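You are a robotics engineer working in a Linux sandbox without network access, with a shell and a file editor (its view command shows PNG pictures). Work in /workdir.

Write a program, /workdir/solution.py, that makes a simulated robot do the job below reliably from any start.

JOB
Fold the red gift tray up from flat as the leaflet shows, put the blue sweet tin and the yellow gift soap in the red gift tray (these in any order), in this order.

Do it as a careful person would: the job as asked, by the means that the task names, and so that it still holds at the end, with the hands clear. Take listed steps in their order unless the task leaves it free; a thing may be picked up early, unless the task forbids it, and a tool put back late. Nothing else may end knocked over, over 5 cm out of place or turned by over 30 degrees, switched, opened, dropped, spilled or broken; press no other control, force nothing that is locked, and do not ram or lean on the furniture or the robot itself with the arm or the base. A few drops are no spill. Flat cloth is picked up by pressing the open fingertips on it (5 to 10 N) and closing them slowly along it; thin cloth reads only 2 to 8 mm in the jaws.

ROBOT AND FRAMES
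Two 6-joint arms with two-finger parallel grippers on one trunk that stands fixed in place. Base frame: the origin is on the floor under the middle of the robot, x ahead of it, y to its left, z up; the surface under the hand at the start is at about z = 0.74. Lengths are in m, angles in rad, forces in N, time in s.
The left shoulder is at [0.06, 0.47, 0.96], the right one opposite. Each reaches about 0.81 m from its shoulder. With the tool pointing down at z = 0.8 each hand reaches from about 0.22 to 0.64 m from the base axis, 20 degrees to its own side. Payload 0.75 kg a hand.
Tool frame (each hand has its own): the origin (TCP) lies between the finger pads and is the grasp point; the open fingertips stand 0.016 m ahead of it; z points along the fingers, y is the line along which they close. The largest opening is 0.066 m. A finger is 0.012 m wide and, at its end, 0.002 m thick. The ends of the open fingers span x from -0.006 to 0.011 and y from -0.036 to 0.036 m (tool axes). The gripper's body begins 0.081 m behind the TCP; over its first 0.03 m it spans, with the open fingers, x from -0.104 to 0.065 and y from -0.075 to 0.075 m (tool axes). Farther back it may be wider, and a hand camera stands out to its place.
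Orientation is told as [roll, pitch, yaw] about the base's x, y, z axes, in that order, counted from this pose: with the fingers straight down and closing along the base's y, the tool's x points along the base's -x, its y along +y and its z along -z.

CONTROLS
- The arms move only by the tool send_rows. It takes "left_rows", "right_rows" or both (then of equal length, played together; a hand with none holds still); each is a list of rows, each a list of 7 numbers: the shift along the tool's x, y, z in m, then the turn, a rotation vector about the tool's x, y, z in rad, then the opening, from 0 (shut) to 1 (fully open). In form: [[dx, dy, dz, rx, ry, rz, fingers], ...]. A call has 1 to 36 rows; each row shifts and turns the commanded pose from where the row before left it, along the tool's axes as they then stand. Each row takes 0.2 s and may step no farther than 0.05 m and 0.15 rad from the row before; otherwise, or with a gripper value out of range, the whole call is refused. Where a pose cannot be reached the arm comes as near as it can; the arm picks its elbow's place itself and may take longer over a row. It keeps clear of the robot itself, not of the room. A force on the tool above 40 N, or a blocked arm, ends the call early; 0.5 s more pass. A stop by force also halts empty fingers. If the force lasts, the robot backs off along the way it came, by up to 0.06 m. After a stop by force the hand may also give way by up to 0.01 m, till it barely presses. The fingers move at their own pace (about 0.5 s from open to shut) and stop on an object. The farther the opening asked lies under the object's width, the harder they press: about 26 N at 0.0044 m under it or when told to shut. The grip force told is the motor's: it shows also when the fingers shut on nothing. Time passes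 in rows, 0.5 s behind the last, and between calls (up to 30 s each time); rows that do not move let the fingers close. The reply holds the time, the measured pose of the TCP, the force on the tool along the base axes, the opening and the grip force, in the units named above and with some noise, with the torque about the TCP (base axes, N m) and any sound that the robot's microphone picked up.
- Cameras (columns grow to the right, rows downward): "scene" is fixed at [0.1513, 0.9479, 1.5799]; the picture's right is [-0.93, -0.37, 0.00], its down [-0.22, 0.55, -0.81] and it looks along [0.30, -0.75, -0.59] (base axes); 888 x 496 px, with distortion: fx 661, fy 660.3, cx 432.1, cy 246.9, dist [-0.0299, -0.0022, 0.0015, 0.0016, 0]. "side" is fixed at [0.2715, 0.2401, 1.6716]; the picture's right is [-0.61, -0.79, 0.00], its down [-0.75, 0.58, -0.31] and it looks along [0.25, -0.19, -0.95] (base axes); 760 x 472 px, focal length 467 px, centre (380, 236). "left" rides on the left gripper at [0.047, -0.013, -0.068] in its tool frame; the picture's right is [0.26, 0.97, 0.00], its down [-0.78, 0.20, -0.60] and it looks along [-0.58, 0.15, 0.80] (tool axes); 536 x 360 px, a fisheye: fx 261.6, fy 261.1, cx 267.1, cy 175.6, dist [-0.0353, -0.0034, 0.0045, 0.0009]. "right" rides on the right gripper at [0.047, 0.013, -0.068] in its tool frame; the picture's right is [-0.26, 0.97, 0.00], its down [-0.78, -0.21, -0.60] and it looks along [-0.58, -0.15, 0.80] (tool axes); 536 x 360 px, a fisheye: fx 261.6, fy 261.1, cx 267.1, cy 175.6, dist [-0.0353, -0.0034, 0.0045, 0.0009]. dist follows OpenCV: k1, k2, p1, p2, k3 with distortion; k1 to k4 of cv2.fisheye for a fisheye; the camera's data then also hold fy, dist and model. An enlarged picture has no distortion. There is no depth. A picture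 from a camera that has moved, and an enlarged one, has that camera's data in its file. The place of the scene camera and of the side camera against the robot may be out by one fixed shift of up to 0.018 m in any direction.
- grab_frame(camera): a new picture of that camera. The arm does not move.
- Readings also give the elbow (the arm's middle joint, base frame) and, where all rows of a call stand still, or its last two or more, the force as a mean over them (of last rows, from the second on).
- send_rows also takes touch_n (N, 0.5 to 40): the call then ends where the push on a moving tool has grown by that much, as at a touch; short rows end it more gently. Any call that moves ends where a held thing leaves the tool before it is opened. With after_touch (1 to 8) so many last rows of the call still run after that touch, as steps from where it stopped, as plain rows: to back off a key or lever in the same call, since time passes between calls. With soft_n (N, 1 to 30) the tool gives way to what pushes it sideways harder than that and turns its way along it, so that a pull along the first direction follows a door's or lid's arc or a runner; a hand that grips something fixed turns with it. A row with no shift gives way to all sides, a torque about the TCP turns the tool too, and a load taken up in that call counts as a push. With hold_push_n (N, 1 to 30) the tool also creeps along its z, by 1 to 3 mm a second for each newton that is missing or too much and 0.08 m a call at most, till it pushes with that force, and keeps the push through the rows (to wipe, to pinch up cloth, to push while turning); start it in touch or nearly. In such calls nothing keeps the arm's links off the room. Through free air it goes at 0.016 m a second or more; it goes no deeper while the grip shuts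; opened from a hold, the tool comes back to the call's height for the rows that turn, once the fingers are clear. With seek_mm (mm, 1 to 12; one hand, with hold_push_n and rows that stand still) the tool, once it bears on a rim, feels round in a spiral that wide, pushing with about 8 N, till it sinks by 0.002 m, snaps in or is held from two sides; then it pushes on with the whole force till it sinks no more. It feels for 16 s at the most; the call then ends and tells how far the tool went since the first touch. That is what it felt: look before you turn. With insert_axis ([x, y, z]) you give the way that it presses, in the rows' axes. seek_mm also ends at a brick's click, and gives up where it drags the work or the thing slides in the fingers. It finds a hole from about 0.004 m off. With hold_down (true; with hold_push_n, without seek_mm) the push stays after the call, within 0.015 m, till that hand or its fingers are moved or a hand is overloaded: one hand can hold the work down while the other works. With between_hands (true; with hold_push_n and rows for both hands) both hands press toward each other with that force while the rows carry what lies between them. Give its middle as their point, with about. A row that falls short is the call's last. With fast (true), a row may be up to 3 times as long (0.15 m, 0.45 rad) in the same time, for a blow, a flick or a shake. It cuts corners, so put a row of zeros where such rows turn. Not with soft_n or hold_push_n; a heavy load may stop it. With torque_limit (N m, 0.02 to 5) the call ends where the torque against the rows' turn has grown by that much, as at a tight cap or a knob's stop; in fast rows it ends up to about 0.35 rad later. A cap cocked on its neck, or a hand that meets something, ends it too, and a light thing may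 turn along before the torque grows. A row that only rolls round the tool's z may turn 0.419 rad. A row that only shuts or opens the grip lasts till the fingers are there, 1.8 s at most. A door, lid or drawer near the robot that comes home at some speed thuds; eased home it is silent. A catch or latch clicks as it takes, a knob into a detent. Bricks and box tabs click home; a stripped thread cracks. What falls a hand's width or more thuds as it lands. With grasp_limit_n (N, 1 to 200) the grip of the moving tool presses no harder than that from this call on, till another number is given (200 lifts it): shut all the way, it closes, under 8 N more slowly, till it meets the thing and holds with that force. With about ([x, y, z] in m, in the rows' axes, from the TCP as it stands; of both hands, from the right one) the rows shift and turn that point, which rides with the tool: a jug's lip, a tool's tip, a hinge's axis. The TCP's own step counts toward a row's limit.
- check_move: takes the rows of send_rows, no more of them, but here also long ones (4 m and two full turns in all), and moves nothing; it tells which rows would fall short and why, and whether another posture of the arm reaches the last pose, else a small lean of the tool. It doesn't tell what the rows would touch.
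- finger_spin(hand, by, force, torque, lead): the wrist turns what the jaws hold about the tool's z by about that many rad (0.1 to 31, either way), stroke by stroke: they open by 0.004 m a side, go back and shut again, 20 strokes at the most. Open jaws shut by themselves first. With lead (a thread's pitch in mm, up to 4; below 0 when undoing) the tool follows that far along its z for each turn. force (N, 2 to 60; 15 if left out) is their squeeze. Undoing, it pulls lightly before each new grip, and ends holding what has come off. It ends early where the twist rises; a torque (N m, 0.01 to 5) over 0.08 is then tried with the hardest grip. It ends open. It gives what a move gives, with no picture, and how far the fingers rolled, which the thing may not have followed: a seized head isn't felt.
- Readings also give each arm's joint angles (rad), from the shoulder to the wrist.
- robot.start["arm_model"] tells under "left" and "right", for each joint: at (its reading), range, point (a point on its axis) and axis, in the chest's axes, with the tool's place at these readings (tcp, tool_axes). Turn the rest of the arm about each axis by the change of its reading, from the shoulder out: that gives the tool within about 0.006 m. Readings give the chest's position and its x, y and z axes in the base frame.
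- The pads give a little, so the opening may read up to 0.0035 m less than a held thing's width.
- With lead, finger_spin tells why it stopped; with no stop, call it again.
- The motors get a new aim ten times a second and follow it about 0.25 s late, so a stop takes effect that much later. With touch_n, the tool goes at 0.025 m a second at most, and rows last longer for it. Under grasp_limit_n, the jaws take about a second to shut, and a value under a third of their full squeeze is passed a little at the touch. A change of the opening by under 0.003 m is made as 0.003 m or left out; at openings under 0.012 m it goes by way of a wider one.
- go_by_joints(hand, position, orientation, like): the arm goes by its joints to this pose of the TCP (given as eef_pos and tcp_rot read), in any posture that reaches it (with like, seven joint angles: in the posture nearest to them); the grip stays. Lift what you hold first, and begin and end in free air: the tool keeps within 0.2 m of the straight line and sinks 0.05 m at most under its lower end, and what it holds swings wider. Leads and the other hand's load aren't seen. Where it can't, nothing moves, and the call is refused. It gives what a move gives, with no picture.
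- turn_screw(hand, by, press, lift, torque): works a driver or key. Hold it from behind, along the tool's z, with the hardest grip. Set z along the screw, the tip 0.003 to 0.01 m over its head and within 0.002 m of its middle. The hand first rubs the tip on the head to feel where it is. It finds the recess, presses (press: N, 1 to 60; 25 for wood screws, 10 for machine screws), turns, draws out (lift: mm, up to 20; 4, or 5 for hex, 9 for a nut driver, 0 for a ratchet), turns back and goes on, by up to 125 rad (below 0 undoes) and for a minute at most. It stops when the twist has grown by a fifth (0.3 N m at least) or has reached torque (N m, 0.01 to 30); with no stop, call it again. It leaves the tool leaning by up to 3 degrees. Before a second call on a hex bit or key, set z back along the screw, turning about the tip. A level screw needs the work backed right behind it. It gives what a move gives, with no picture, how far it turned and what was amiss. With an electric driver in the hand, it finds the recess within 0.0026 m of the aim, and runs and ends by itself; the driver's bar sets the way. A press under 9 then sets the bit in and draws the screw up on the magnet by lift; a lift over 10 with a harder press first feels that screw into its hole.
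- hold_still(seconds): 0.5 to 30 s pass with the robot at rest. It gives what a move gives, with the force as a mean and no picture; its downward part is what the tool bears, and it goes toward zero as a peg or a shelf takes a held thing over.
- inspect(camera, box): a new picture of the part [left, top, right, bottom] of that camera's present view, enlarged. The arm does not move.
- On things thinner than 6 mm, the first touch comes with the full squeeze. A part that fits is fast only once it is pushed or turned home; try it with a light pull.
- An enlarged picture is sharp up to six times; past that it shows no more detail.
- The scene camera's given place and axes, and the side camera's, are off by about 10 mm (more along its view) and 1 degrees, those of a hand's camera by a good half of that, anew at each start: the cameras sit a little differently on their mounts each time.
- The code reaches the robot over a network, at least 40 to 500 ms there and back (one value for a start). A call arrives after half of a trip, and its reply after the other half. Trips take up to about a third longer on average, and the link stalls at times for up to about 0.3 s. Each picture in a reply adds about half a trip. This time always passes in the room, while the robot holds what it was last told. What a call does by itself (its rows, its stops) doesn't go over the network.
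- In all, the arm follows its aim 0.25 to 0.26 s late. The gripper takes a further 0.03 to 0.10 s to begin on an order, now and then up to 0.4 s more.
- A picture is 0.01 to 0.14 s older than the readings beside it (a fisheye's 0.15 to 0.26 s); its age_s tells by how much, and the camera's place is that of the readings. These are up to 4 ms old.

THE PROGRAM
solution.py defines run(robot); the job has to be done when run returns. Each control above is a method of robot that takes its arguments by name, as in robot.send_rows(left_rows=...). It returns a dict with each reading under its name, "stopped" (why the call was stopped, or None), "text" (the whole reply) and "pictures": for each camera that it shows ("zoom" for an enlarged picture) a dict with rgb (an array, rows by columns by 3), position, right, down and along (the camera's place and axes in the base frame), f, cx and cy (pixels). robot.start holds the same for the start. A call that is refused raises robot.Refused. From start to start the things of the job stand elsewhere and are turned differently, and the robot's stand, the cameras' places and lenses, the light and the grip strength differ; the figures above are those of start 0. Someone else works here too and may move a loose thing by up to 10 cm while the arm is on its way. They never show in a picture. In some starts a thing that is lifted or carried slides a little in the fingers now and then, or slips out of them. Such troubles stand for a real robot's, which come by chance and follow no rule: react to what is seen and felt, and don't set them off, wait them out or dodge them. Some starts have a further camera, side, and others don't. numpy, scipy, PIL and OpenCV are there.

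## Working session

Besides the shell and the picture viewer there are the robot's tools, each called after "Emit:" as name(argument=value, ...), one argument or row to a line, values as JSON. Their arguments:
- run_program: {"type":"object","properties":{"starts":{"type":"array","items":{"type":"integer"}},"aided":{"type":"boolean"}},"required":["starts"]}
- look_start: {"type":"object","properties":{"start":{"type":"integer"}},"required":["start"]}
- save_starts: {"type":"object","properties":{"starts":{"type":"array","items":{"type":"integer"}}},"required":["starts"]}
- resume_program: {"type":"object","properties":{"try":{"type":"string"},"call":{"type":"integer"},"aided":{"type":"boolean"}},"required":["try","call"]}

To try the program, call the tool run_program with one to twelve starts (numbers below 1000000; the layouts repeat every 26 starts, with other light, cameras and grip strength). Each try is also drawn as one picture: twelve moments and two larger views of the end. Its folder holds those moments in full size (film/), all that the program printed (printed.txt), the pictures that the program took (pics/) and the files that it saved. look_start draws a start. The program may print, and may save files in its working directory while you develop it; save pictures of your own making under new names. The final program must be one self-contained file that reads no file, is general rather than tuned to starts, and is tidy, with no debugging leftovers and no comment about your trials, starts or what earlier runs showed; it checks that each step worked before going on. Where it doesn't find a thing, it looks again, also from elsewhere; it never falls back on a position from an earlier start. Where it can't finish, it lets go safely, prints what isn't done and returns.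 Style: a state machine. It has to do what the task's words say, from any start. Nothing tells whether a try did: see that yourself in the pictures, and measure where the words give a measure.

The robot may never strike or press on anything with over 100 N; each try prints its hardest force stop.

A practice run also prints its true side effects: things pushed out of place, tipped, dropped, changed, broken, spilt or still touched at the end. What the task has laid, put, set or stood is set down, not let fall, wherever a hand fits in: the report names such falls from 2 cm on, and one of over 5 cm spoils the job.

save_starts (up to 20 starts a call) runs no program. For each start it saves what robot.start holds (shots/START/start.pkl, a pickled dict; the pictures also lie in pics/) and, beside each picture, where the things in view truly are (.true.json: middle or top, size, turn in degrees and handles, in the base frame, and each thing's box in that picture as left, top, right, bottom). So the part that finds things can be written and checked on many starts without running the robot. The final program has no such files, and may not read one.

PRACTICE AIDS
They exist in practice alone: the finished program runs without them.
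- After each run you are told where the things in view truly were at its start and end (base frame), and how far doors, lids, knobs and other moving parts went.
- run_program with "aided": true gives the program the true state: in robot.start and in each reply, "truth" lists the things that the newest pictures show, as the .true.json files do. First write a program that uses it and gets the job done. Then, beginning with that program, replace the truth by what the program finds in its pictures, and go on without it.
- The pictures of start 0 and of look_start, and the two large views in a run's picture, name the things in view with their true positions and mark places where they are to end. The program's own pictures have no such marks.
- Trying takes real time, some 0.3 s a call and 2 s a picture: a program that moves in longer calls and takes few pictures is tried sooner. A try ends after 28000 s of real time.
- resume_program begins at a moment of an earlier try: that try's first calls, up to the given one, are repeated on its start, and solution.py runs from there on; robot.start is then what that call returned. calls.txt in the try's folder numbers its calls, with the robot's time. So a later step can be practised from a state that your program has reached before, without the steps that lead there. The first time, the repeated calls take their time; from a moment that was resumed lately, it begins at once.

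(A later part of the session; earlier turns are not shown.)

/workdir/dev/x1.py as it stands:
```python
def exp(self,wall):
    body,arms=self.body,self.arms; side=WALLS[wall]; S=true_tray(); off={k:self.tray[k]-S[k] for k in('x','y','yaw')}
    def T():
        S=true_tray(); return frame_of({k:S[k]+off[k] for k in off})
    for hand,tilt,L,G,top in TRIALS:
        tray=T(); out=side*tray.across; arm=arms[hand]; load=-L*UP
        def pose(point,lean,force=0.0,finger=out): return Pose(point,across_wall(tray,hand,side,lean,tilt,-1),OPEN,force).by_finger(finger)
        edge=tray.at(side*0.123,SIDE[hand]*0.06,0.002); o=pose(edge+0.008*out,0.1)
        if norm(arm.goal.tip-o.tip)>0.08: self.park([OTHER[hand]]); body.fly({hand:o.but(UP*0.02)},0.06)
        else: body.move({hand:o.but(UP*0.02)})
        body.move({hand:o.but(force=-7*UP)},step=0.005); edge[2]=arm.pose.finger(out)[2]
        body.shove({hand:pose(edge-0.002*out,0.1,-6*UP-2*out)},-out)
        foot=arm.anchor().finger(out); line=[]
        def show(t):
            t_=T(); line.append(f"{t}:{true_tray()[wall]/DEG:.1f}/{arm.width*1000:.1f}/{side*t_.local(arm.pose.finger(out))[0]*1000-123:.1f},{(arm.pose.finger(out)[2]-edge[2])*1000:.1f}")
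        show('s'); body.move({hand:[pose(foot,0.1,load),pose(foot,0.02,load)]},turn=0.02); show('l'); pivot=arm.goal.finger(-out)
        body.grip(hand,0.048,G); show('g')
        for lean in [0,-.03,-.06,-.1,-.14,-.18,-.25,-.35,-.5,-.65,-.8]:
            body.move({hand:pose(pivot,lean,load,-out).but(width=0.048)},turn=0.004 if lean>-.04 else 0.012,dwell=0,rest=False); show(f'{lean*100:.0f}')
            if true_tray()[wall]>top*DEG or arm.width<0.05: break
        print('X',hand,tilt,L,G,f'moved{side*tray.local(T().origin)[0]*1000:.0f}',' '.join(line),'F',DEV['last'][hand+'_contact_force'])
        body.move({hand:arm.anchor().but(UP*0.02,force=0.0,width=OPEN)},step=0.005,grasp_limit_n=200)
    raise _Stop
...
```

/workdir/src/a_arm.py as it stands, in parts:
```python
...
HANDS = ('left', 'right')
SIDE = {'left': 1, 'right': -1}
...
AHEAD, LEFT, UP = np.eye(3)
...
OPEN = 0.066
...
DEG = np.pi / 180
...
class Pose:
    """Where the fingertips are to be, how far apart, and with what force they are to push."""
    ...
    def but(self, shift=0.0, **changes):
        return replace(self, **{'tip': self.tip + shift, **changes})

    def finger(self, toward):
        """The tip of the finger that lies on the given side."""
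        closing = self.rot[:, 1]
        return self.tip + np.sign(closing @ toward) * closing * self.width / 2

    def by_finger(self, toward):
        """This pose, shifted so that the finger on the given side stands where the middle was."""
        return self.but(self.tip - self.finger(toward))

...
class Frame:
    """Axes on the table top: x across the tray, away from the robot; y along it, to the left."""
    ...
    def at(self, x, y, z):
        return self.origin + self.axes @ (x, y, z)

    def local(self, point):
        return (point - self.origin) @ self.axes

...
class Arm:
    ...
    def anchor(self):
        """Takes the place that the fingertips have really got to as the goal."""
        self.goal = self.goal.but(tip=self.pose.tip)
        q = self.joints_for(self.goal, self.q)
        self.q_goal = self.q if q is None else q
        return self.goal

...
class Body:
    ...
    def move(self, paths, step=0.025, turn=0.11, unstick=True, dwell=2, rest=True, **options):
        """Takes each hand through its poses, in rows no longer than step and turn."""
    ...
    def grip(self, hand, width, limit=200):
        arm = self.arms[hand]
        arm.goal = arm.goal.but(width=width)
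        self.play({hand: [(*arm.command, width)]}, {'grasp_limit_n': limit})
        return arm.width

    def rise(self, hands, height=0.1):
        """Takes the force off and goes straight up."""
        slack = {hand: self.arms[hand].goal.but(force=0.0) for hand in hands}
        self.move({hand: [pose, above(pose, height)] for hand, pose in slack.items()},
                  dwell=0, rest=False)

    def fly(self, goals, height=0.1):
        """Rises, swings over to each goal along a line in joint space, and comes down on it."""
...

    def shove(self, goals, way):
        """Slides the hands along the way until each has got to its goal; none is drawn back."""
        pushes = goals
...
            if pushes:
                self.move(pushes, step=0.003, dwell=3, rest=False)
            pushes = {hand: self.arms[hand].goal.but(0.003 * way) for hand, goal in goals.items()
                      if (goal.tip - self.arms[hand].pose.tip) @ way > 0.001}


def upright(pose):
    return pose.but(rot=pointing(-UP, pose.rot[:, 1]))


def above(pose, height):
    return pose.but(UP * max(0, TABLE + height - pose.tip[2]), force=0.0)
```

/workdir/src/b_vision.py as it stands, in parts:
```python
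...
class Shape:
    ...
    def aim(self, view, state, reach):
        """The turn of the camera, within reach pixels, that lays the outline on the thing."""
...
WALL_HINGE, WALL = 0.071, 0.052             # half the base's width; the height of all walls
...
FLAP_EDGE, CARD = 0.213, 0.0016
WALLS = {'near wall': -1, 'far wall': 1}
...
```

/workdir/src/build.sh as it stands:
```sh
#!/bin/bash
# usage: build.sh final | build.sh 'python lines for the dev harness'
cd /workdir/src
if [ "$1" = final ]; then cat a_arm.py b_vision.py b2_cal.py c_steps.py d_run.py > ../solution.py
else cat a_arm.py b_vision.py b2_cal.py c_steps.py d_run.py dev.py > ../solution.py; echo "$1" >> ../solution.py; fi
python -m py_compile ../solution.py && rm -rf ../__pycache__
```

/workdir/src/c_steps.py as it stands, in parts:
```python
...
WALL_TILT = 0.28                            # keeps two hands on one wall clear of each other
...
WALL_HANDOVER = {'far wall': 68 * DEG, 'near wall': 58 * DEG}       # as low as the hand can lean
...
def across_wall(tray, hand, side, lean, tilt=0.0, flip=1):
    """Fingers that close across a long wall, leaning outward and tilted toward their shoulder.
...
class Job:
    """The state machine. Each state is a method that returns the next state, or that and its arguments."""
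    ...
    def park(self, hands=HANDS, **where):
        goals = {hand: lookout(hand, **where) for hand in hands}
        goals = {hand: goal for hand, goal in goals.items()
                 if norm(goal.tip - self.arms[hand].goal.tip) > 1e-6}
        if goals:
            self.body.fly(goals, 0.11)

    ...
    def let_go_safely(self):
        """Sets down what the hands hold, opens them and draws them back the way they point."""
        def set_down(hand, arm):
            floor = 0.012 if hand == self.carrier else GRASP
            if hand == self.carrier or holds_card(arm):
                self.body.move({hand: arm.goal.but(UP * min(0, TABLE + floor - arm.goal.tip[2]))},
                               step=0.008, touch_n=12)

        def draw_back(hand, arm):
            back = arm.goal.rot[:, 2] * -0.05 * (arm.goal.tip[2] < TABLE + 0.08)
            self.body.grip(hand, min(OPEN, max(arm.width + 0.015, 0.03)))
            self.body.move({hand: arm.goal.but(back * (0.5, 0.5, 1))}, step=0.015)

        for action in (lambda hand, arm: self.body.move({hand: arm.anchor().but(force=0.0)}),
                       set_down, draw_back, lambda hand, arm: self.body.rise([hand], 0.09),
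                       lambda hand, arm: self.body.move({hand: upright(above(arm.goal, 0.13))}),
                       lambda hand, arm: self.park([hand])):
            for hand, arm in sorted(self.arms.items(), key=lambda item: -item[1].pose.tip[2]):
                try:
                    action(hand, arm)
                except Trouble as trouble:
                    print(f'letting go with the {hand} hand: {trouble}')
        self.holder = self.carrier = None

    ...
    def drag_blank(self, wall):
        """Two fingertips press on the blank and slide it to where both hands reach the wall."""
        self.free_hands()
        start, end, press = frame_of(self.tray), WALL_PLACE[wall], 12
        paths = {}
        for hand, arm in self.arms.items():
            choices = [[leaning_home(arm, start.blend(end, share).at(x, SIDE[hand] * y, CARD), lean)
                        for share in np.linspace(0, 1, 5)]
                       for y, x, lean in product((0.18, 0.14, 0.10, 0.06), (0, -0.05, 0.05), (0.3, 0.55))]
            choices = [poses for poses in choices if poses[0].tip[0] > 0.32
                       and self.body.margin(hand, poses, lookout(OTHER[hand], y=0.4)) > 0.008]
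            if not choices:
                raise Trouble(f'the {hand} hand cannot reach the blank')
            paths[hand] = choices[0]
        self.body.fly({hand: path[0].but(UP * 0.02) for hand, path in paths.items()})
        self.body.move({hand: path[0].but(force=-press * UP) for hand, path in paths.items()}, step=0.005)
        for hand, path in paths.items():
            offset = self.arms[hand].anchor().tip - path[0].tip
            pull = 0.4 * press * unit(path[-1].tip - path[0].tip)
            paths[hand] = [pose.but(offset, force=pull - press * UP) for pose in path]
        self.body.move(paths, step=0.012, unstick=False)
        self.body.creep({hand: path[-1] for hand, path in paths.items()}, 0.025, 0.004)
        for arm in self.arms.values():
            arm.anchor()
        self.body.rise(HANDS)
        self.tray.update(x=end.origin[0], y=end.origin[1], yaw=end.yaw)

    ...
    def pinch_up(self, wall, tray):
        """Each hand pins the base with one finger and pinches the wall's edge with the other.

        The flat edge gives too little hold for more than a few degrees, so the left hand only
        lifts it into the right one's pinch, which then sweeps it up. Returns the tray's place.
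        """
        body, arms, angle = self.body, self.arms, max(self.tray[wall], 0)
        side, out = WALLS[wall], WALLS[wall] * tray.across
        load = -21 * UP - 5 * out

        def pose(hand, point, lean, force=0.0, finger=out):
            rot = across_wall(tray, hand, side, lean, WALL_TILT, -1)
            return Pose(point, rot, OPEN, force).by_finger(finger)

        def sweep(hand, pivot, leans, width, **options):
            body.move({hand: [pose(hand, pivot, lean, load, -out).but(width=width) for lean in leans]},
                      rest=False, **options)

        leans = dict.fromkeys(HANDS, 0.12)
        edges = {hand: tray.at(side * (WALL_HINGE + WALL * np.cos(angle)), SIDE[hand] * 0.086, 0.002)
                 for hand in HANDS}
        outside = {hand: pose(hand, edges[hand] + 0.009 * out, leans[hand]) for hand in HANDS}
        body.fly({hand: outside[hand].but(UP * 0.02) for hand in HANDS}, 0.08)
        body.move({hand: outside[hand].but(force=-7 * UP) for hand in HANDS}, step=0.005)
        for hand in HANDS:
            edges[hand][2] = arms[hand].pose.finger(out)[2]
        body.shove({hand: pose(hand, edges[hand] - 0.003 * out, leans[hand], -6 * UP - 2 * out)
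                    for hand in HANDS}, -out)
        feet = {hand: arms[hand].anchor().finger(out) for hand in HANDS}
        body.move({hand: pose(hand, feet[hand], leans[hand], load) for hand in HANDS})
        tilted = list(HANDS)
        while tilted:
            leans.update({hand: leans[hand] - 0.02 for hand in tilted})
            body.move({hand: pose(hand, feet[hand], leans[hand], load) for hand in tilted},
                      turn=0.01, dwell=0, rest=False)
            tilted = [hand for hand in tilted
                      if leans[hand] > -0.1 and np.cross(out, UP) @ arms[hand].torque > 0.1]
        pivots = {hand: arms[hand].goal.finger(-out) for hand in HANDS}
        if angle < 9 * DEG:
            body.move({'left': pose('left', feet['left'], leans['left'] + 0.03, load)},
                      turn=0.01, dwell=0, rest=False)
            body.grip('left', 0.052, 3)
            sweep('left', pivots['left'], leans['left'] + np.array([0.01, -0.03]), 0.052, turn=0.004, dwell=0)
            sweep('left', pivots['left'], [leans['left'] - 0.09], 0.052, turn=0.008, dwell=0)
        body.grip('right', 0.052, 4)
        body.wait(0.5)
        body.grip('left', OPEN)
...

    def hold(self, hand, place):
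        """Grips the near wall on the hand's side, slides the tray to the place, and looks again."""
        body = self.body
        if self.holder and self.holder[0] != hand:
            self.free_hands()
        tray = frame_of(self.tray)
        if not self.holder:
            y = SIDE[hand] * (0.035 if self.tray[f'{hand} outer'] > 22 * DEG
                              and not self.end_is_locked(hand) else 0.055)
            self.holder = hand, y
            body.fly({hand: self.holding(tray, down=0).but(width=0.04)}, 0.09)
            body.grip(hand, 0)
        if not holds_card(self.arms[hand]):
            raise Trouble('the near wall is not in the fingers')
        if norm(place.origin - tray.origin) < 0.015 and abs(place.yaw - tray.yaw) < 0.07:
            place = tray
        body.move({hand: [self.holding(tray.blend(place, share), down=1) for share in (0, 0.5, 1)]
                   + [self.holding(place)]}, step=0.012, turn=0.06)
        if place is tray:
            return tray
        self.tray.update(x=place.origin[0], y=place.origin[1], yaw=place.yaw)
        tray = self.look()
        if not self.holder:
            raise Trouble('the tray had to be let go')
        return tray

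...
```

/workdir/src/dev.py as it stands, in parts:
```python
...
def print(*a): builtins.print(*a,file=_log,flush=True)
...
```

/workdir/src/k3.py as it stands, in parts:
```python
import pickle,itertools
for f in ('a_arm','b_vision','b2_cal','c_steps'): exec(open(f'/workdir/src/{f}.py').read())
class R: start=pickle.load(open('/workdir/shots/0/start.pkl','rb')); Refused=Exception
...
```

```bash
cd /workdir; ls runs | tail -1; W=420 ./lg 055
```

```text
055_start0
[82 0s] STATE raise_wall far wall
X left 0.28 12 3 moved-1 s:0.0/66.0/0.1,-0.3 l:0.0/65.8/0.1,-0.1 g:0.0/65.0/-0.5,-0.3 0:1.0/65.0/-0.5,0.7 -2:2.7/65.0/-0.6,2.1 -4:3.7/65.0/-0.7,3.2 -6:0.8/59.1/-6.3,4.4 -8:0.8/53.7/-11.6,4.9 F [2.7, -4.0, 18.3]
X left 0.28 12 6 moved-3 s:0.7/66.0/-0.3,0.1 l:0.7/66.0/0.1,0.3 g:0.7/65.1/-0.6,0.3 0:2.0/65.1/-0.6,1.3 -2:3.4/65.0/-0.5,2.6 -4:4.9/65.0/-0.8,3.9 -6:6.1/65.0/-0.9,4.9 -8:7.8/65.0/-1.0,6.6 -10:8.9/64.8/-1.2,7.6 -12:9.9/64.8/-1.3,8.5 -14:12.0/64.6/-1.8,10.6 -16:0.0/55.9/-10.3,10.3 -18:0.0/53.2/-12.6,10.3 F [2.4, -4.9, 16.5]
raise_wall far wall: the L cannot reach [0.463 0.027 0.765]
[130 263s] SEEN (365,8,0)  0.98  TRUE (363,8,0) 
[130 263s] STATE raise_wall far wall
X left 0.28 12 3 moved-2 s:0.0/66.0/-0.3,0.1 l:0.0/66.0/1.2,-0.2 g:-0.0/64.6/0.4,-0.1 0:1.4/64.5/0.3,1.4 -2:2.7/64.5/0.3,2.4 -4:4.2/64.5/0.1,4.0 -6:0.7/63.4/-0.7,4.8 -8:0.7/55.4/-9.3,4.9 -10:0.7/55.0/-9.7,6.1 -12:0.7/55.0/-9.7,7.3 -14:0.7/55.0/-9.8,8.3 -16:0.7/55.0/-10.2,9.7 -18:0.7/54.8/-10.5,10.5 F [4.3, -6.1, 16.0]
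X left 0.28 12 6 moved-3 s:0.5/66.0/-0.5,0.4 l:0.5/66.0/1.7,0.1 g:0.5/64.0/0.1,0.1 0:1.5/64.0/0.1,1.1 -2:3.1/64.0/-0.0,2.3 -4:4.5/64.0/-0.3,3.8 -6:6.3/63.9/-0.3,5.4 -8:7.4/63.9/-0.5,6.4 -10:8.9/63.8/-0.6,7.6 -12:10.4/63.8/-0.7,9.3 -14:11.9/63.6/-1.0,10.4 -16:13.0/63.6/-1.2,11.5 F [6.7, -6.7, 15.7]
raise_wall far wall: the L cannot reach [0.45  0.037 0.75 ]
letting go with the L: the left hand cannot reach [0.454 0.037 0.763]
letting go with the L: the left hand cannot reach [0.455 0.037 0.776]
letting go with the L: the left hand cannot reach [0.454 0.037 0.763]
[182 360s] SEEN (353,13,1)  0.99  TRUE (351,13,2) 
[182 360s] STATE drag_blank far wall
[190 380s] SEEN (376,-0,-0)  0.98  TRUE (375,0,0) 
[190 380s] STATE raise_wall far wall
X left 0.28 12 3 moved-1 s:0.0/66.0/-0.1,0.1 l:0.0/65.1/0.5,0.0 g:0.0/64.3/0.2,0.2 0:0.7/64.3/0.3,0.9 -2:2.2/64.3/0.1,2.2 -4:1.1/64.0/-0.3,3.7 -6:1.1/60.7/-3.4,4.4 -8:1.1/57.4/-6.4,5.2 -10:1.1/54.1/-10.1,5.9 F [2.7, -4.3, 20.1]
X left 0.28 12 6 moved0 s:0.9/66.0/0.0,0.2 l:0.9/66.0/2.1,-0.1 g:0.8/63.4/-0.3,-0.3 0:1.4/63.4/-0.3,0.3 -2:3.0/63.3/-0.8,2.0 -4:4.7/63.1/-0.6,3.7 -6:6.1/63.1/-0.9,4.9 -8:7.5/63.1/-0.9,6.3 -10:8.7/63.1/-1.1,7.3 -12:9.7/63.0/-1.1,8.7 -14:0.0/54.6/-9.5,8.6 F [2.7, -3.3, 19.8]
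raise_wall far wall: the L cannot reach [0.466 0.025 0.765]
[240 473s] SEEN (368,5,0)  0.99  TRUE (366,5,1) 
[240 473s] STATE raise_wall far wall
X left 0.28 12 3 moved0 s:0.0/66.0/-0.4,-0.0 l:0.0/66.0/1.8,-0.2 g:-0.0/62.8/0.3,-0.3 0:1.4/62.8/0.2,1.0 -2:2.6/62.8/-0.1,2.1 -4:1.2/62.1/-1.7,2.9 -6:1.2/61.3/-2.5,4.3 -8:1.2/60.7/-3.1,5.7 -10:1.2/59.5/-4.6,6.9 -12:1.2/57.8/-6.4,7.7 -14:1.2/57.6/-6.7,8.9 -16:1.2/57.4/-6.8,10.1 -18:1.2/53.1/-10.9,10.3 F [1.6, -4.0, 20.8]
X left 0.28 12 6 moved1 s:1.2/66.0/0.8,0.3 l:1.2/64.5/0.8,0.1 g:1.2/61.2/-0.6,-0.0 0:2.2/61.2/-0.6,1.0 -2:3.7/61.2/-0.7,2.6 -4:4.9/61.1/-0.8,3.7 -6:6.2/61.1/-1.0,4.8 -8:7.4/61.1/-1.2,6.1 -10:8.2/61.1/-1.1,7.3 -12:0.0/55.0/-6.8,7.5 -14:0.0/55.2/-6.7,8.5 -16:0.0/55.0/-7.1,9.9 -18:0.0/54.9/-7.3,10.6 F [3.2, -2.2, 21.2]
raise_wall far wall: the L cannot reach [0.462 0.03  0.765]
[297 578s] SEEN (361,12,1)  0.99  TRUE (359,12,2) 
[297 578s] STATE raise_wall far wall
X left 0.28 12 3 moved3 s:0.0/66.0/3.3,0.3 l:0.0/66.0/4.8,-0.0 g:0.0/64.0/2.9,-0.1 0:0.0/63.9/2.9,1.0 -2:0.0/63.8/2.8,2.0 -4:0.0/60.4/-0.1,3.0 -6:0.0/60.1/-0.6,4.2 -8:0.0/60.3/-0.4,5.4 -10:0.0/60.1/-0.8,6.6 -12:0.0/56.9/-4.3,7.6 -14:0.0/53.4/-8.1,8.4 F [-3.1, 0.3, 23.7]
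X left 0.28 12 6 moved4 s:0.0/66.0/2.9,0.3 l:0.0/63.4/3.0,-0.4 g:0.0/58.9/-0.6,-0.2 0:1.0/58.8/-0.7,0.7 -2:2.7/58.8/-0.5,2.4 -4:3.6/58.7/-0.6,3.3 -6:5.0/58.7/-0.6,4.6 -8:6.3/58.7/-0.7,5.7 -10:0.4/54.9/-5.3,6.6 F [3.2, -1.5, 21.5]
raise_wall far wall: the L cannot reach [0.46  0.037 0.765]
[348 670s] SEEN (361,17,2)  0.98  TRUE (359,17,2) 
[348 670s] STATE drag_blank far wall
   EXTRA 350 ['stopped in row 6 (L): the force on the tool passed its limit at 40 N (the readings are from after the stop); the commanded pose is now the mea']
drag_blank far wall: stopped in row 6 (L): the force on the tool passed its limit at 40 N (the readings are from after the stop); the commanded pose is now the measured one
[365 706s] SEEN (353,14,2)  0.97  TRUE (352,14,2) 
[365 706s] STATE drag_blank far wall
[374 727s] SEEN (374,0,0)  0.98  TRUE (372,1,1) 
[374 727s] STATE raise_wall far wall
X left 0.28 12 3 moved-2 s:0.3/66.0/-0.6,0.3 l:0.2/65.5/-1.1,0.4 g:0.2/65.4/-0.1,0.3 0:1.4/65.4/-0.1,1.3 -2:2.6/65.3/-0.2,2.4 -4:3.9/65.3/-0.4,3.6 -6:5.6/65.3/-0.4,5.1 -8:6.9/65.3/-0.6,6.2 -10:8.1/65.1/-1.0,7.5 -12:10.0/65.1/-1.1,9.3 -14:0.0/55.5/-11.2,9.0 -16:0.0/55.4/-11.5,9.9 -18:0.0/55.2/-12.0,10.6 -20:0.0/55.0/-12.3,11.8 -22:0.0/55.0/-12.9,13.1 -24:0.0/54.8/-13.4,14.1 F [4.9, -6.3, 16.8]
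X left 0.28 12 6 moved-4 s:0.0/66.0/-0.9,0.2 l:0.0/65.7/-0.5,-0.2 g:0.0/65.3/-0.9,-0.2 0:1.0/65.3/-0.9,0.7 -2:2.4/65.3/-1.2,2.2 -4:3.8/65.1/-1.2,3.4 -6:5.5/65.1/-1.4,5.1 -8:6.7/65.0/-1.6,6.3 -10:7.7/65.0/-1.8,7.3 -12:0.0/55.0/-11.1,7.2 -14:0.0/55.0/-11.1,8.3 -16:0.0/54.8/-11.6,9.7 F [3.7, -4.6, 18.6]
raise_wall far wall: the L cannot reach [0.452 0.033 0.765]
[430 828s] SEEN (353,12,2)  0.98  TRUE (351,12,3) 
[430 828s] STATE drag_blank far wall
[438 847s] SEEN (374,1,0)  0.99  TRUE (373,1,0) 
[438 847s] STATE raise_wall far wall
X left 0.28 12 3 moved-1 s:0.0/66.0/0.9,0.3 l:0.0/65.3/1.2,0.2 g:0.1/64.5/-0.1,0.3 0:1.0/64.5/-0.1,1.2 -2:2.4/64.3/-0.4,2.3 -4:3.9/64.3/-0.4,3.8 -6:0.9/56.3/-7.6,4.2 -8:0.9/52.9/-11.7,5.1 F [4.8, -5.1, 19.7]
X left 0.28 12 6 moved-2 s:0.7/66.0/0.4,0.4 l:0.7/66.0/0.7,0.0 g:0.7/64.8/0.0,-0.1 0:1.8/64.6/-0.1,1.0 -2:3.5/64.6/0.0,2.5 -4:4.4/64.6/0.0,3.4 -6:5.8/64.6/-0.1,4.7 -8:7.3/64.6/-0.2,6.3 -10:8.4/64.5/-0.4,7.4 -12:4.8/64.3/-0.7,8.3 -14:0.0/54.6/-10.6,8.3 F [1.7, -3.2, 20.3]
raise_wall far wall: the L cannot reach [0.458 0.029 0.765]
[487 938s] SEEN (360,10,1)  0.99  TRUE (358,10,2) 
[487 938s] STATE drag_blank far wall
[495 957s] SEEN (375,1,-0)  0.99  TRUE (373,1,0) 
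[495 957s] STATE raise_wall far wall
X left 0.28 12 3 moved-1 s:0.0/66.0/-0.1,0.1 l:0.0/65.7/0.4,0.3 g:0.0/64.6/-0.4,0.3 0:1.3/64.6/-0.4,1.5 -2:2.0/64.6/-0.4,2.1 -4:3.3/64.5/-0.6,3.3 -6:5.0/64.5/-0.9,4.8 -8:0.7/57.9/-7.6,5.4 -10:0.7/54.4/-10.5,6.2 F [3.5, -4.6, 19.9]
X left 0.28 12 6 moved1 s:0.7/66.0/0.5,0.2 l:0.7/66.0/1.9,0.1 g:0.6/63.3/0.1,0.1 0:1.4/63.3/-0.1,0.7 -2:3.4/63.1/-0.4,2.6 -4:4.0/63.1/-0.4,3.3 -6:5.9/63.1/-0.3,5.2 -8:6.9/63.1/-0.4,6.1 -10:7.9/63.1/-0.7,7.1 -12:0.1/54.8/-8.8,7.4 F [0.3, -4.1, 21.2]
raise_wall far wall: the L cannot reach [0.464 0.03  0.765]
[545 1049s] SEEN (366,13,1)  0.98  TRUE (364,13,1) 
[545 1049s] STATE raise_wall far wall
X left 0.28 12 3 moved1 s:0.1/66.0/1.3,0.0 l:0.1/65.0/1.3,0.0 g:0.1/63.1/-0.6,0.0 0:0.9/62.8/-0.8,0.9 -2:2.1/62.8/-0.7,2.0 -4:3.5/62.8/-0.8,3.4 -6:4.5/62.7/-0.9,4.5 -8:0.8/56.1/-7.5,5.1 -10:0.8/55.9/-7.7,6.0 -12:0.8/52.6/-10.8,6.7 F [0.8, -4.0, 23.9]
X left 0.28 12 6 moved2 s:0.8/66.0/2.0,0.5 l:0.8/65.5/3.3,0.1 g:0.8/61.8/-0.3,0.0 0:2.3/61.6/-0.5,1.7 -2:3.1/61.6/-0.5,2.4 -4:4.8/61.6/-0.6,3.8 -6:6.0/61.6/-0.8,5.0 -8:7.4/61.5/-1.1,6.5 -10:8.2/61.5/-1.2,7.1 -12:9.8/61.5/-1.3,8.7 -14:11.6/61.3/-1.8,10.6 -16:12.4/61.3/-1.9,11.4 F [6.9, -7.5, 19.7]
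raise_wall far wall: the L cannot reach [0.459 0.045 0.755]
letting go with the L: the left hand cannot reach [0.464 0.048 0.762]
letting go with the L: the left hand cannot reach [0.465 0.048 0.774]
letting go with the L: the left hand cannot reach [0.464 0.048 0.762]
[596 1142s] SEEN (362,22,2)  0.97  TRUE (360,22,2) 
[596 1142s] STATE raise_wall far wall
X left 0.28 12 3 moved2 s:0.0/66.0/2.8,0.4 l:0.0/65.8/3.8,-0.0 g:0.0/62.8/1.7,-0.1 0:0.9/61.3/0.2,1.1 -2:1.8/61.3/0.2,1.9 -4:1.3/60.4/-0.5,3.5 -6:1.3/56.5/-5.2,4.1 -8:1.3/56.4/-5.4,5.0 -10:1.3/54.0/-7.8,6.4 F [3.2, -4.4, 25.7]
X left 0.28 12 6 moved2 s:1.2/66.0/3.7,0.4 l:1.2/64.3/3.9,0.1 g:1.2/60.1/-0.4,0.1 0:2.0/60.0/-0.5,0.9 -2:3.2/60.0/-0.5,2.1 -4:4.6/59.8/-0.6,3.4 -6:5.4/59.8/-0.6,4.2 -8:7.3/59.8/-0.7,5.9 -10:8.1/59.8/-0.8,6.8 -12:9.5/59.7/-1.0,8.2 -14:0.0/54.4/-6.1,8.6 F [-5.1, 2.2, 25.3]
X left 0 12 3 moved1 s:0.0/66.0/5.3,0.1 l:0.0/66.0/7.6,0.1 g:0.0/64.0/4.8,-0.1 0:0.0/64.0/4.8,0.8 -2:0.0/61.9/3.1,2.4 -4:0.0/61.6/2.7,3.5 -6:0.0/61.5/2.4,5.2 -8:0.0/61.5/2.4,6.3 -10:0.0/58.5/-0.5,7.3 -12:0.0/58.2/-0.8,8.4 -14:0.0/58.0/-1.0,9.1 -16:0.0/54.8/-4.2,9.5 F [-2.0, -1.2, 29.0]
X left 0 12 6 moved2 s:0.0/66.0/7.5,0.4 l:0.0/66.0/9.5,-0.0 g:0.0/61.3/4.4,0.1 0:0.0/57.8/0.9,0.8 -2:0.1/57.0/0.3,2.1 -4:0.0/55.4/-1.3,3.3 -6:0.0/55.0/-1.6,4.4 -8:0.0/55.0/-1.6,5.6 -10:0.0/55.0/-1.6,6.8 -12:0.0/54.8/-1.9,7.6 F [1.3, -4.3, 28.4]
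   EXTRA 679 ['stopped in row 4 (L): the force on the tool passed its limit at 40 N (the readings are from after the stop); the commanded pose is now the mea']
raise_wall far wall: stopped in row 4 (L): the force on the tool passed its limit at 40 N (the readings are from after the stop); the commanded pose is now the measured one
[694 1322s] SEEN (357,31,2)  0.99  TRUE (356,31,3) 
[694 1322s] STATE drag_blank far wall
[702 1341s] SEEN (379,5,-1)  0.98  TRUE (378,5,0) 
Gave up at "raise_wall far wall". Not done: raise_wall far wall, raise_wall near wall, fold_ear right near wall, fold_ear right far wall, fold_ear left near wall, fold_ear left far wall, raise_end left, roll_end left, raise_end right, roll_end right, put_in blue sweet tin, put_in yellow gift soap
[714 1360s] END (378,5,0) 
```

```bash
cd /workdir/src; python - <<'E'
s=open('../dev/x1.py').read()
s=s.replace("SIDE[hand]*0.02,0.002","SIDE[hand]*0.06,0.002").replace("for hand,tilt,L,G,st in TRIALS","for hand,tilt,L,G,top in TRIALS")
s=s.replace("np.arange(0.02-st,-0.3,-st)","[0,-.03,-.06,-.1,-.14,-.18,-.25,-.35,-.5,-.65,-.8]").replace(">12*DEG",">top*DEG").replace("turn=0.004","turn=0.004 if lean>-.04 else 0.012")
s=s.replace("0.054","0.048").replace("0.055","0.05")
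s=s.replace("Job.raise_wall=exp","""def exp2(self,wall):
    try: exp(self,wall)
    except Trouble as t: print(t); raise _Stop
Job.raise_wall=exp2""")
s=s[:s.index('TRIALS=')]+"TRIALS=[('left',.28,16,9,11),('left',.28,16,13,11),('left',.28,20,18,11),('right',.28,16,9,11),('right',.28,16,13,11),('right',.15,16,13,11),('right',.28,16,12,60)]\n"
open('../dev/x1.py','w').write(s)
s=open('a_arm.py').read()
s=s.replace("""        for _ in range(6):
            if pushes:
                self.move(pushes, step=0.003, dwell=3, rest=False)
            pushes = {hand: self.arms[hand].goal.but(0.002 * way)""","""        for _ in range(7):
            if pushes:
                self.move(pushes, step=0.003, dwell=3, rest=False)
            pushes = {hand: self.arms[hand].goal.but(0.003 * way)""")
open('a_arm.py','w').write(s)
E
./build.sh "RESUME=('054_start0',82)
$(cat ../dev/x1.py)"
```

```text
(no output)
```

Emit:
resume_program(
  try="054_start0",
  call=82,
  aided=true,
)

```text
start 0: the program ran to its end; ended at 380 s after 96 calls; force stops 0; side effects: none; picture: runs/056_start0/film.png
truly, at the start (base frame, m): red gift tray middle [0.483, 0.043, 0.741], turned 62.0 degrees; blue sweet tin middle [0.573, 0.367, 0.76], turned 164.0 degrees; red gift tray inside top [0.48, 0.045, 0.742], turned 62.0 degrees; yellow gift soap middle [0.567, -0.242, 0.756], turned -6.0 degrees; red gift tray left inner wall middle [0.393, -0.123, 0.741], turned to 0.0 degrees (shut 90.0, open 0.0); red gift tray left back ear middle [0.335, -0.031, 0.741], turned to 0.0 degrees (shut 90.0, open 0.0); red gift tray left wall top middle [0.407, -0.098, 0.741], turned to 0.0 degrees (shut 90.0, open 0.0); red gift tray left outer wall middle [0.42, -0.073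, 0.741], turned to 0.0 degrees (shut 90.0, open 0.0); red gift tray left front ear middle [0.503, -0.122, 0.741], turned to 0.0 degrees (shut 90.0, open 0.0); red gift tray back wall middle [0.398, 0.089, 0.741], turned to 0.0 degrees (shut 90.0, open 0.0); red gift tray right back ear middle [0.463, 0.207, 0.741], turned to 0.0 degrees (shut 90.0, open 0.0); red gift tray front wall middle [0.569, -0.004, 0.741], turned to 0.0 degrees (shut 90.0, open 0.0); red gift tray right outer wall middle [0.546, 0.159, 0.741], turned to 0.0 degrees (shut 90.0, open 0.0); red gift tray right wall top middle [0.559, 0.184, 0.741], turned to 0.0 degrees (shut 90.0, open 0.0); red gift tray right inner wall middle [0.573, 0.208, 0.741], turned to 0.0 degrees (shut 90.0, open 0.0)
truly, at the end (base frame, m): red gift tray middle [0.309, 0.009, 0.741], turned 86.0 degrees; blue sweet tin middle [0.573, 0.367, 0.76], turned 164.0 degrees; red gift tray inside top [0.305, 0.009, 0.742], turned 86.0 degrees; yellow gift soap middle [0.517, -0.331, 0.756], turned 0.0 degrees; red gift tray front wall middle [0.406, 0.002, 0.741], turned to 0.9 degrees (shut 90.0, open 0.0); red gift tray left front ear middle [0.394, -0.133, 0.741], turned to 0.0 degrees (shut 90.0, open 0.0); red gift tray left outer wall middle [0.299, -0.122, 0.741], turned to 0.0 degrees (shut 90.0, open 0.0); red gift tray left wall top middle [0.297, -0.151, 0.741], turned to -0.1 degrees (shut 90.0, open 0.0); red gift tray left inner wall middle [0.294, -0.179, 0.741], turned to 0.1 degrees (shut 90.0, open 0.0); red gift tray right front ear middle [0.414, 0.137, 0.741], turned to 0.0 degrees (shut 90.0, open 0.0); red gift tray back wall middle [0.212, 0.017, 0.741], turned to 0.0 degrees (shut 90.0, open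 0.0); red gift tray left back ear middle [0.203, -0.118, 0.741], turned to 0.0 degrees (shut 90.0, open 0.0); red gift tray right outer wall middle [0.319, 0.141, 0.741], turned to 0.1 degrees (shut 90.0, open 0.0); red gift tray right inner wall middle [0.323, 0.197, 0.741], turned to 0.1 degrees (shut 90.0, open 0.0); red gift tray right wall top middle [0.321, 0.169, 0.741], turned to -0.2 degrees (shut 90.0, open 0.0); red gift tray right back ear middle [0.224, 0.151, 0.741], turned to 0.0 degrees (shut 90.0, open 0.0)
truly, parts that move: red gift tray left inner wall turns from 90 (shut) to 0 (open) degrees: 0 at the start, 0 to 0.1 on the way, 0.1 at the end; red gift tray left back ear turns from 90 (shut) to 0 (open) degrees: 0 at the start, 0 to 0 on the way, 0 at the end; red gift tray left wall top turns from 90 (shut) to 0 (open) degrees: 0 at the start, -0.1 to 0 on the way, -0.1 at the end; red gift tray left outer wall turns from 90 (shut) to 0 (open) degrees: 0 at the start, 0 to 0.2 on the way, 0 at the end; red gift tray left front ear turns from 90 (shut) to 0 (open) degrees: 0 at the start, 0 to 0.1 on the way, 0 at the end; red gift tray back wall turns from 90 (shut) to 0 (open) degrees: 0 at the start, 0 to 0 on the way, 0 at the end; red gift tray right back ear turns from 90 (shut) to 0 (open) degrees: 0 at the start, 0 to 0 on the way, 0 at the end; red gift tray front wall turns from 90 (shut) to 0 (open) degrees: 0 at the start, 0 to 13.6 on the way, 0.9 at the end
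```

```bash
cd /workdir; W=420 ./lg $(ls runs | tail -1)
```

```text
[82 0s] STATE raise_wall far wall
X left 0.28 16 9 moved-4 s:-0.0/66.0/-0.5,0.1 l:0.0/66.0/0.9,0.1 g:-0.0/64.8/-0.1,0.0 0:1.0/64.6/-0.5,1.0 -3:2.9/64.6/-0.4,2.6 -6:5.5/64.6/-0.5,4.9 -10:7.8/64.3/-1.0,7.2 -14:11.2/64.2/-1.4,10.2 F [10.3, -8.8, 13.6]
X left 0.28 16 13 moved-4 s:-0.0/66.0/-1.2,0.3 l:0.0/66.0/1.0,0.2 g:0.0/62.8/-0.2,0.1 0:1.0/62.7/-0.2,1.1 -3:3.6/62.5/-0.4,3.4 -6:5.7/62.5/-0.5,5.1 -10:8.4/62.4/-0.7,7.5 -14:11.0/62.2/-1.4,10.0 -18:0.0/49.2/-12.1,9.8 F [5.5, -5.4, 16.2]
X left 0.28 20 18 moved-4 s:0.0/66.0/-0.4,0.1 l:0.0/65.7/-0.0,-0.1 g:0.5/52.5/-0.4,0.6 0:1.5/52.4/-0.5,1.5 -3:3.2/52.4/-0.7,3.1 -6:4.9/52.4/-0.8,4.6 -10:7.0/52.4/-1.0,6.4 -14:9.3/52.2/-1.8,8.7 -18:0.0/46.6/-7.1,9.3 F [9.6, -6.8, 16.5]
X right 0.28 16 9 moved0 s:0.0/65.8/-0.3,0.3 l:0.0/65.5/0.0,0.1 g:0.0/64.8/-0.5,0.1 0:1.2/64.8/-0.7,1.1 -3:3.2/64.6/-0.9,2.7 -6:5.1/64.6/-0.9,4.4 -10:8.1/64.5/-1.1,7.2 -14:2.0/63.1/-2.9,9.5 -18:0.0/48.3/-17.2,8.8 F [3.3, 3.9, 16.1]
X right 0.28 16 13 moved-1 s:0.0/65.8/-0.1,0.3 l:0.0/65.4/0.4,-0.4 g:0.0/63.8/-1.4,-0.4 0:1.1/63.8/-1.5,0.6 -3:3.1/63.8/-1.5,2.3 -6:5.1/63.6/-1.5,4.2 -10:7.7/63.4/-2.0,6.7 -14:10.7/63.3/-2.3,9.2 -18:13.6/63.1/-3.0,11.9 F [8.6, 5.4, 14.7]
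X right 0.15 16 13 moved-9 s:0.0/65.8/-0.0,0.1 l:0.0/65.1/0.2,-0.4 g:0.2/60.3/-0.1,-0.2 0:0.8/60.1/-0.4,0.9 -3:2.8/60.0/-0.8,2.3 -6:5.1/59.8/-1.1,4.5 -10:7.7/59.8/-1.2,6.9 -14:10.4/59.7/-1.5,9.3 -18:0.0/48.4/-10.9,9.6 F [4.8, 4.5, 11.6]
X right 0.28 16 12 moved-5 s:0.0/66.0/0.0,-0.0 l:0.0/65.8/1.4,-0.4 g:0.0/64.0/0.3,-0.5 0:1.6/60.4/0.2,1.2 -3:3.6/60.4/0.1,2.8 -6:4.7/60.4/-0.0,3.8 -10:7.9/60.1/-0.6,6.7 -14:10.4/60.1/-1.0,8.9 -18:13.0/60.0/-1.2,11.2 -25:0.9/48.8/-12.0,12.5 F [1.7, 3.0, 13.3]
stopped
[178 380s] END (309,9,-4) 
```

```bash
cd /workdir; W=150 ./lg 054_start1 157 174; W=150 ./lg 055_start0 349 352
```

```text
157 pinch_up:1154 fly (425,-2,0) F76 |l -94,88,27 e3,-1,1 F0,1,-1 w63.8 |r -96,-83,26 e1,-1,0 F2,3,-1 w66.0
158 pinch_up:1155 (425,-2,0) F76 |l -96,91,6 e1,2,0 F2,1,13 w63.9 |r -98,-86,6 e0,-3,0 F0,-4,13 w66.0
159 pinch_up:1158 shove (425,-2,0) F76 |l -94,91,5 e-9,2,-1 F-22,16,19 w65.8 |r -97,-86,4 e-12,-3,-1 F-22,-19,27 w66.1
160 pinch_up:1158 shove (425,-2,0) F76 |l -94,90,5 e-11,1,-1 F-24,18,22 w66.0 |r -97,-86,4 e-14,-3,-1 F-24,-18,25 w66.1
 EXTRA 161 ['stopped in row 3 (right hand): the force on the tool passed its limit at 40 N (the readings are from after the stop); the commanded pose 
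161 pinch_up:1158 shove (425,-2,0) F76 |l -95,90,5 e0,0,0 F-4,4,6 w64.3 |r -97,-86,5 e0,0,0 F-1,-2,6 w66.0
raise_wall near wall: stopped in row 3 (right hand): the force on the tool passed its limit at 40 N (the readings are from after the stop); the comman
162 let_go_safely:948 <lambda> (425,-2,0) F76 |l -95,90,5 e0,0,0 F0,1,2 w64.1
163 let_go_safely:948 <lambda> (425,-2,0) F76 |r -98,-86,5 e0,0,0 F0,2,0 w66.0
164 draw_back:939 grip (425,-2,0) F76 |l -95,90,5 e0,0,0 F1,-2,0 w63.8
165 draw_back:940 (425,-2,0) F76 |l -98,99,50 e-1,2,-3 F-1,1,-2 w63.8
166 draw_back:939 grip (425,-2,0) F76 |r -97,-85,5 e0,0,0 F0,1,0 w66.0
167 draw_back:940 (425,-2,0) F76 |r -99,-93,51 e1,-1,-2 F0,0,-2 w66.0
168 let_go_safely:948 <lambda> (425,-2,0) F76 |r -99,-93,89 e1,-1,-1 F1,1,-5 w66.0
169 let_go_safely:948 <lambda> (425,-2,0) F76 |l -98,98,88 e0,1,-2 F-1,1,-7 w63.8
170 let_go_safely:948 <lambda> (425,-2,0) F76 |r -98,-94,130 e2,-2,0 F-1,-4,-2 w66.0 GAP11
 EXTRA 171 ['stopped in row 5 (left hand): the force on the tool passed its limit at 40 N (the readings are from after the stop) (hand on the other ar
171 let_go_safely:948 <lambda> (425,-2,0) F76 |l -87,119,111 e0,0,0 F7,-8,0 w63.8 GAP11
letting go with the left hand: stopped in row 5 (left hand): the force on the tool passed its limit at 40 N (the readings are from after the stop) (ha
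172 let_go_safely:948 <lambda> (425,-2,0) F76 |r -124,-246,189 e1,2,-1 F6,6,0 w66.0
173 let_go_safely:948 <lambda> (425,-2,0) F76 |l -126,251,190 e-1,-1,0 F7,-6,0 w63.8
[176 364s] SEEN (427,1,-0) F76 g511 0.99 TRUE (425,-2,0) F76
[176 364s] STATE raise_wall near wall
349 drag_blank:1090 fly (359,17,2) |l 8,182,16 e6,2,-6 F-5,4,3 w0.0 |r 3,-178,23 e3,2,2 F2,2,-4 w0.0
 EXTRA 350 ['stopped in row 6 (left hand): the force on the tool passed its limit at 40 N (the readings are from after the stop); the commanded pose i
350 drag_blank:1091 (360,16,2) |l 9,182,3 e0,0,0 F3,-2,-1 w0.0 |r -1,-182,1 e0,0,0 F-3,-2,3 w0.0
drag_blank far wall: stopped in row 6 (left hand): the force on the tool passed its limit at 40 N (the readings are from after the stop); the commande
351 let_go_safely:948 <lambda> (360,16,2) |l 7,185,2 e-1,3,-1 F2,-2,-4 w0.0
352 let_go_safely:948 <lambda> (360,16,2) |r -1,-182,1 e0,0,0 F-3,-2,0 w0.0
```

```bash
cd /workdir/src; cat > ed.py <<'E'
class Ed:
    def __init__(s,f): s.f='/workdir/src/'+f; s.s=open(s.f).read()
    def sub(s,a,b):
        assert s.s.count(a)==1,(a,s.s.count(a)); s.s=s.s.replace(a,b); open(s.f,'w').write(s.s)
    def between(s,a,b,new):
        assert s.s.count(a)==1,(a,s.s.count(a)); i=s.s.index(a); j=s.s.index(b,i); s.s=s.s[:i]+new+s.s[j:]; open(s.f,'w').write(s.s)
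A,V,C,D=Ed('a_arm.py'),Ed('b_vision.py'),Ed('c_steps.py'),Ed('dev.py')
E
python - <<'E'
from ed import *
A.between("    def shove(self","\n\ndef upright",'''    def land(self, goals, way, force=5):
        """Sets the fingers down; one that is off along the way is lifted and set down anew."""
        aims = goals
        for _ in range(4):
            self.move({hand: aim.but(UP * 0.012) for hand, aim in aims.items()}, step=0.006, dwell=0)
            self.move({hand: aim.but(force=-force * UP) for hand, aim in aims.items()}, step=0.004)
            misses = {hand: (goals[hand].tip - self.arms[hand].pose.tip) @ way for hand in aims}
            aims = {hand: aims[hand].but(miss * way) for hand, miss in misses.items()
                    if abs(miss) > 0.0016}
            if not aims:
                break
''')
C.between("        body, arms, angle = self.body, self.arms, max(self.tray[wall], 0)","    def hold(self",'''        body, arms, angle = self.body, self.arms, max(self.tray[wall], 0)
        side, out, level = WALLS[wall], WALLS[wall] * tray.across, CARD / OPEN

        def pose(hand, point, lean, press=0, finger=out, width=OPEN):
            rot = across_wall(tray, hand, side, lean, WALL_TILT, -1)
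            return Pose(point, rot, width, -press * UP).by_finger(finger)

        def sweep(hand, leans, press, turn):
            body.move({hand: [pose(hand, pins[hand], lean, press, -out, 0.061).but(width=0.046)
                              for lean in leans]}, turn=turn, dwell=0, rest=False)

        reach = WALL_HINGE + WALL * np.cos(angle) + 0.004
        spots = {hand: pose(hand, tray.at(side * reach, SIDE[hand] * 0.086, 0.002), 0.08)
                 for hand in HANDS}
        body.fly({hand: spot.but(UP * 0.025) for hand, spot in spots.items()}, 0.08)
        body.land(spots, out)
        feet = {hand: arms[hand].anchor().finger(out) for hand in HANDS}
        body.move({hand: pose(hand, feet[hand], level, 14) for hand in HANDS}, turn=0.015)
        pins = {hand: arms[hand].goal.finger(-out) for hand in HANDS}
        if angle < 9 * DEG:
            body.grip('left', 0.046, 10)
            sweep('left', [level - 0.02], 15, 0.004)
            sweep('left', [-0.085], 15, 0.012)
        body.move({'right': pose('right', pins['right'], 0, 13, -out)}, turn=0.01, rest=False)
        body.grip('right', 0.046, 6)
        body.move({'left': arms['left'].anchor().but(force=-3 * UP)}, dwell=0)
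        body.move({'left': arms['left'].goal.but(UP * 0.008, force=0.0, width=OPEN)}, step=0.002)
        turn = 0.74 * max(0, WALL_HANDOVER[wall] - 0.05 - angle)
        sweep('right', np.linspace(0, -turn, 9), 12, 0.025)
        hinge = tray.local(arms['right'].pose.finger(-out))[0] + side * 0.009
        return Frame(*tray.at(hinge - side * WALL_HINGE, 0, 0)[:2], tray.yaw)

''')
C.sub("WALL_PLACE[wall], 12","WALL_PLACE[wall], 10")
C.sub("pull = 0.4 * press","pull = 0.3 * press")
C.between("        for action in (lambda","            for hand, arm in sorted",'''        def straighten(hand, arm):
            self.body.move({hand: upright(above(arm.goal, 0.13).but(SIDE[hand] * 0.06 * LEFT))})

        for action in (lambda hand, arm: self.body.move({hand: arm.anchor().but(force=0.0)}),
                       set_down, draw_back, lambda hand, arm: self.body.rise([hand], 0.09),
                       straighten, lambda hand, arm: self.park([hand])):
''')
D.sub("'shove'","'land'")
E
./build.sh "STOP=lambda j:DEV['t']>800 or j.state[0]=='raise_end' or j.tries[j.state]>3 and j.state[0]!='survey'"
```

```text
(no output)
```

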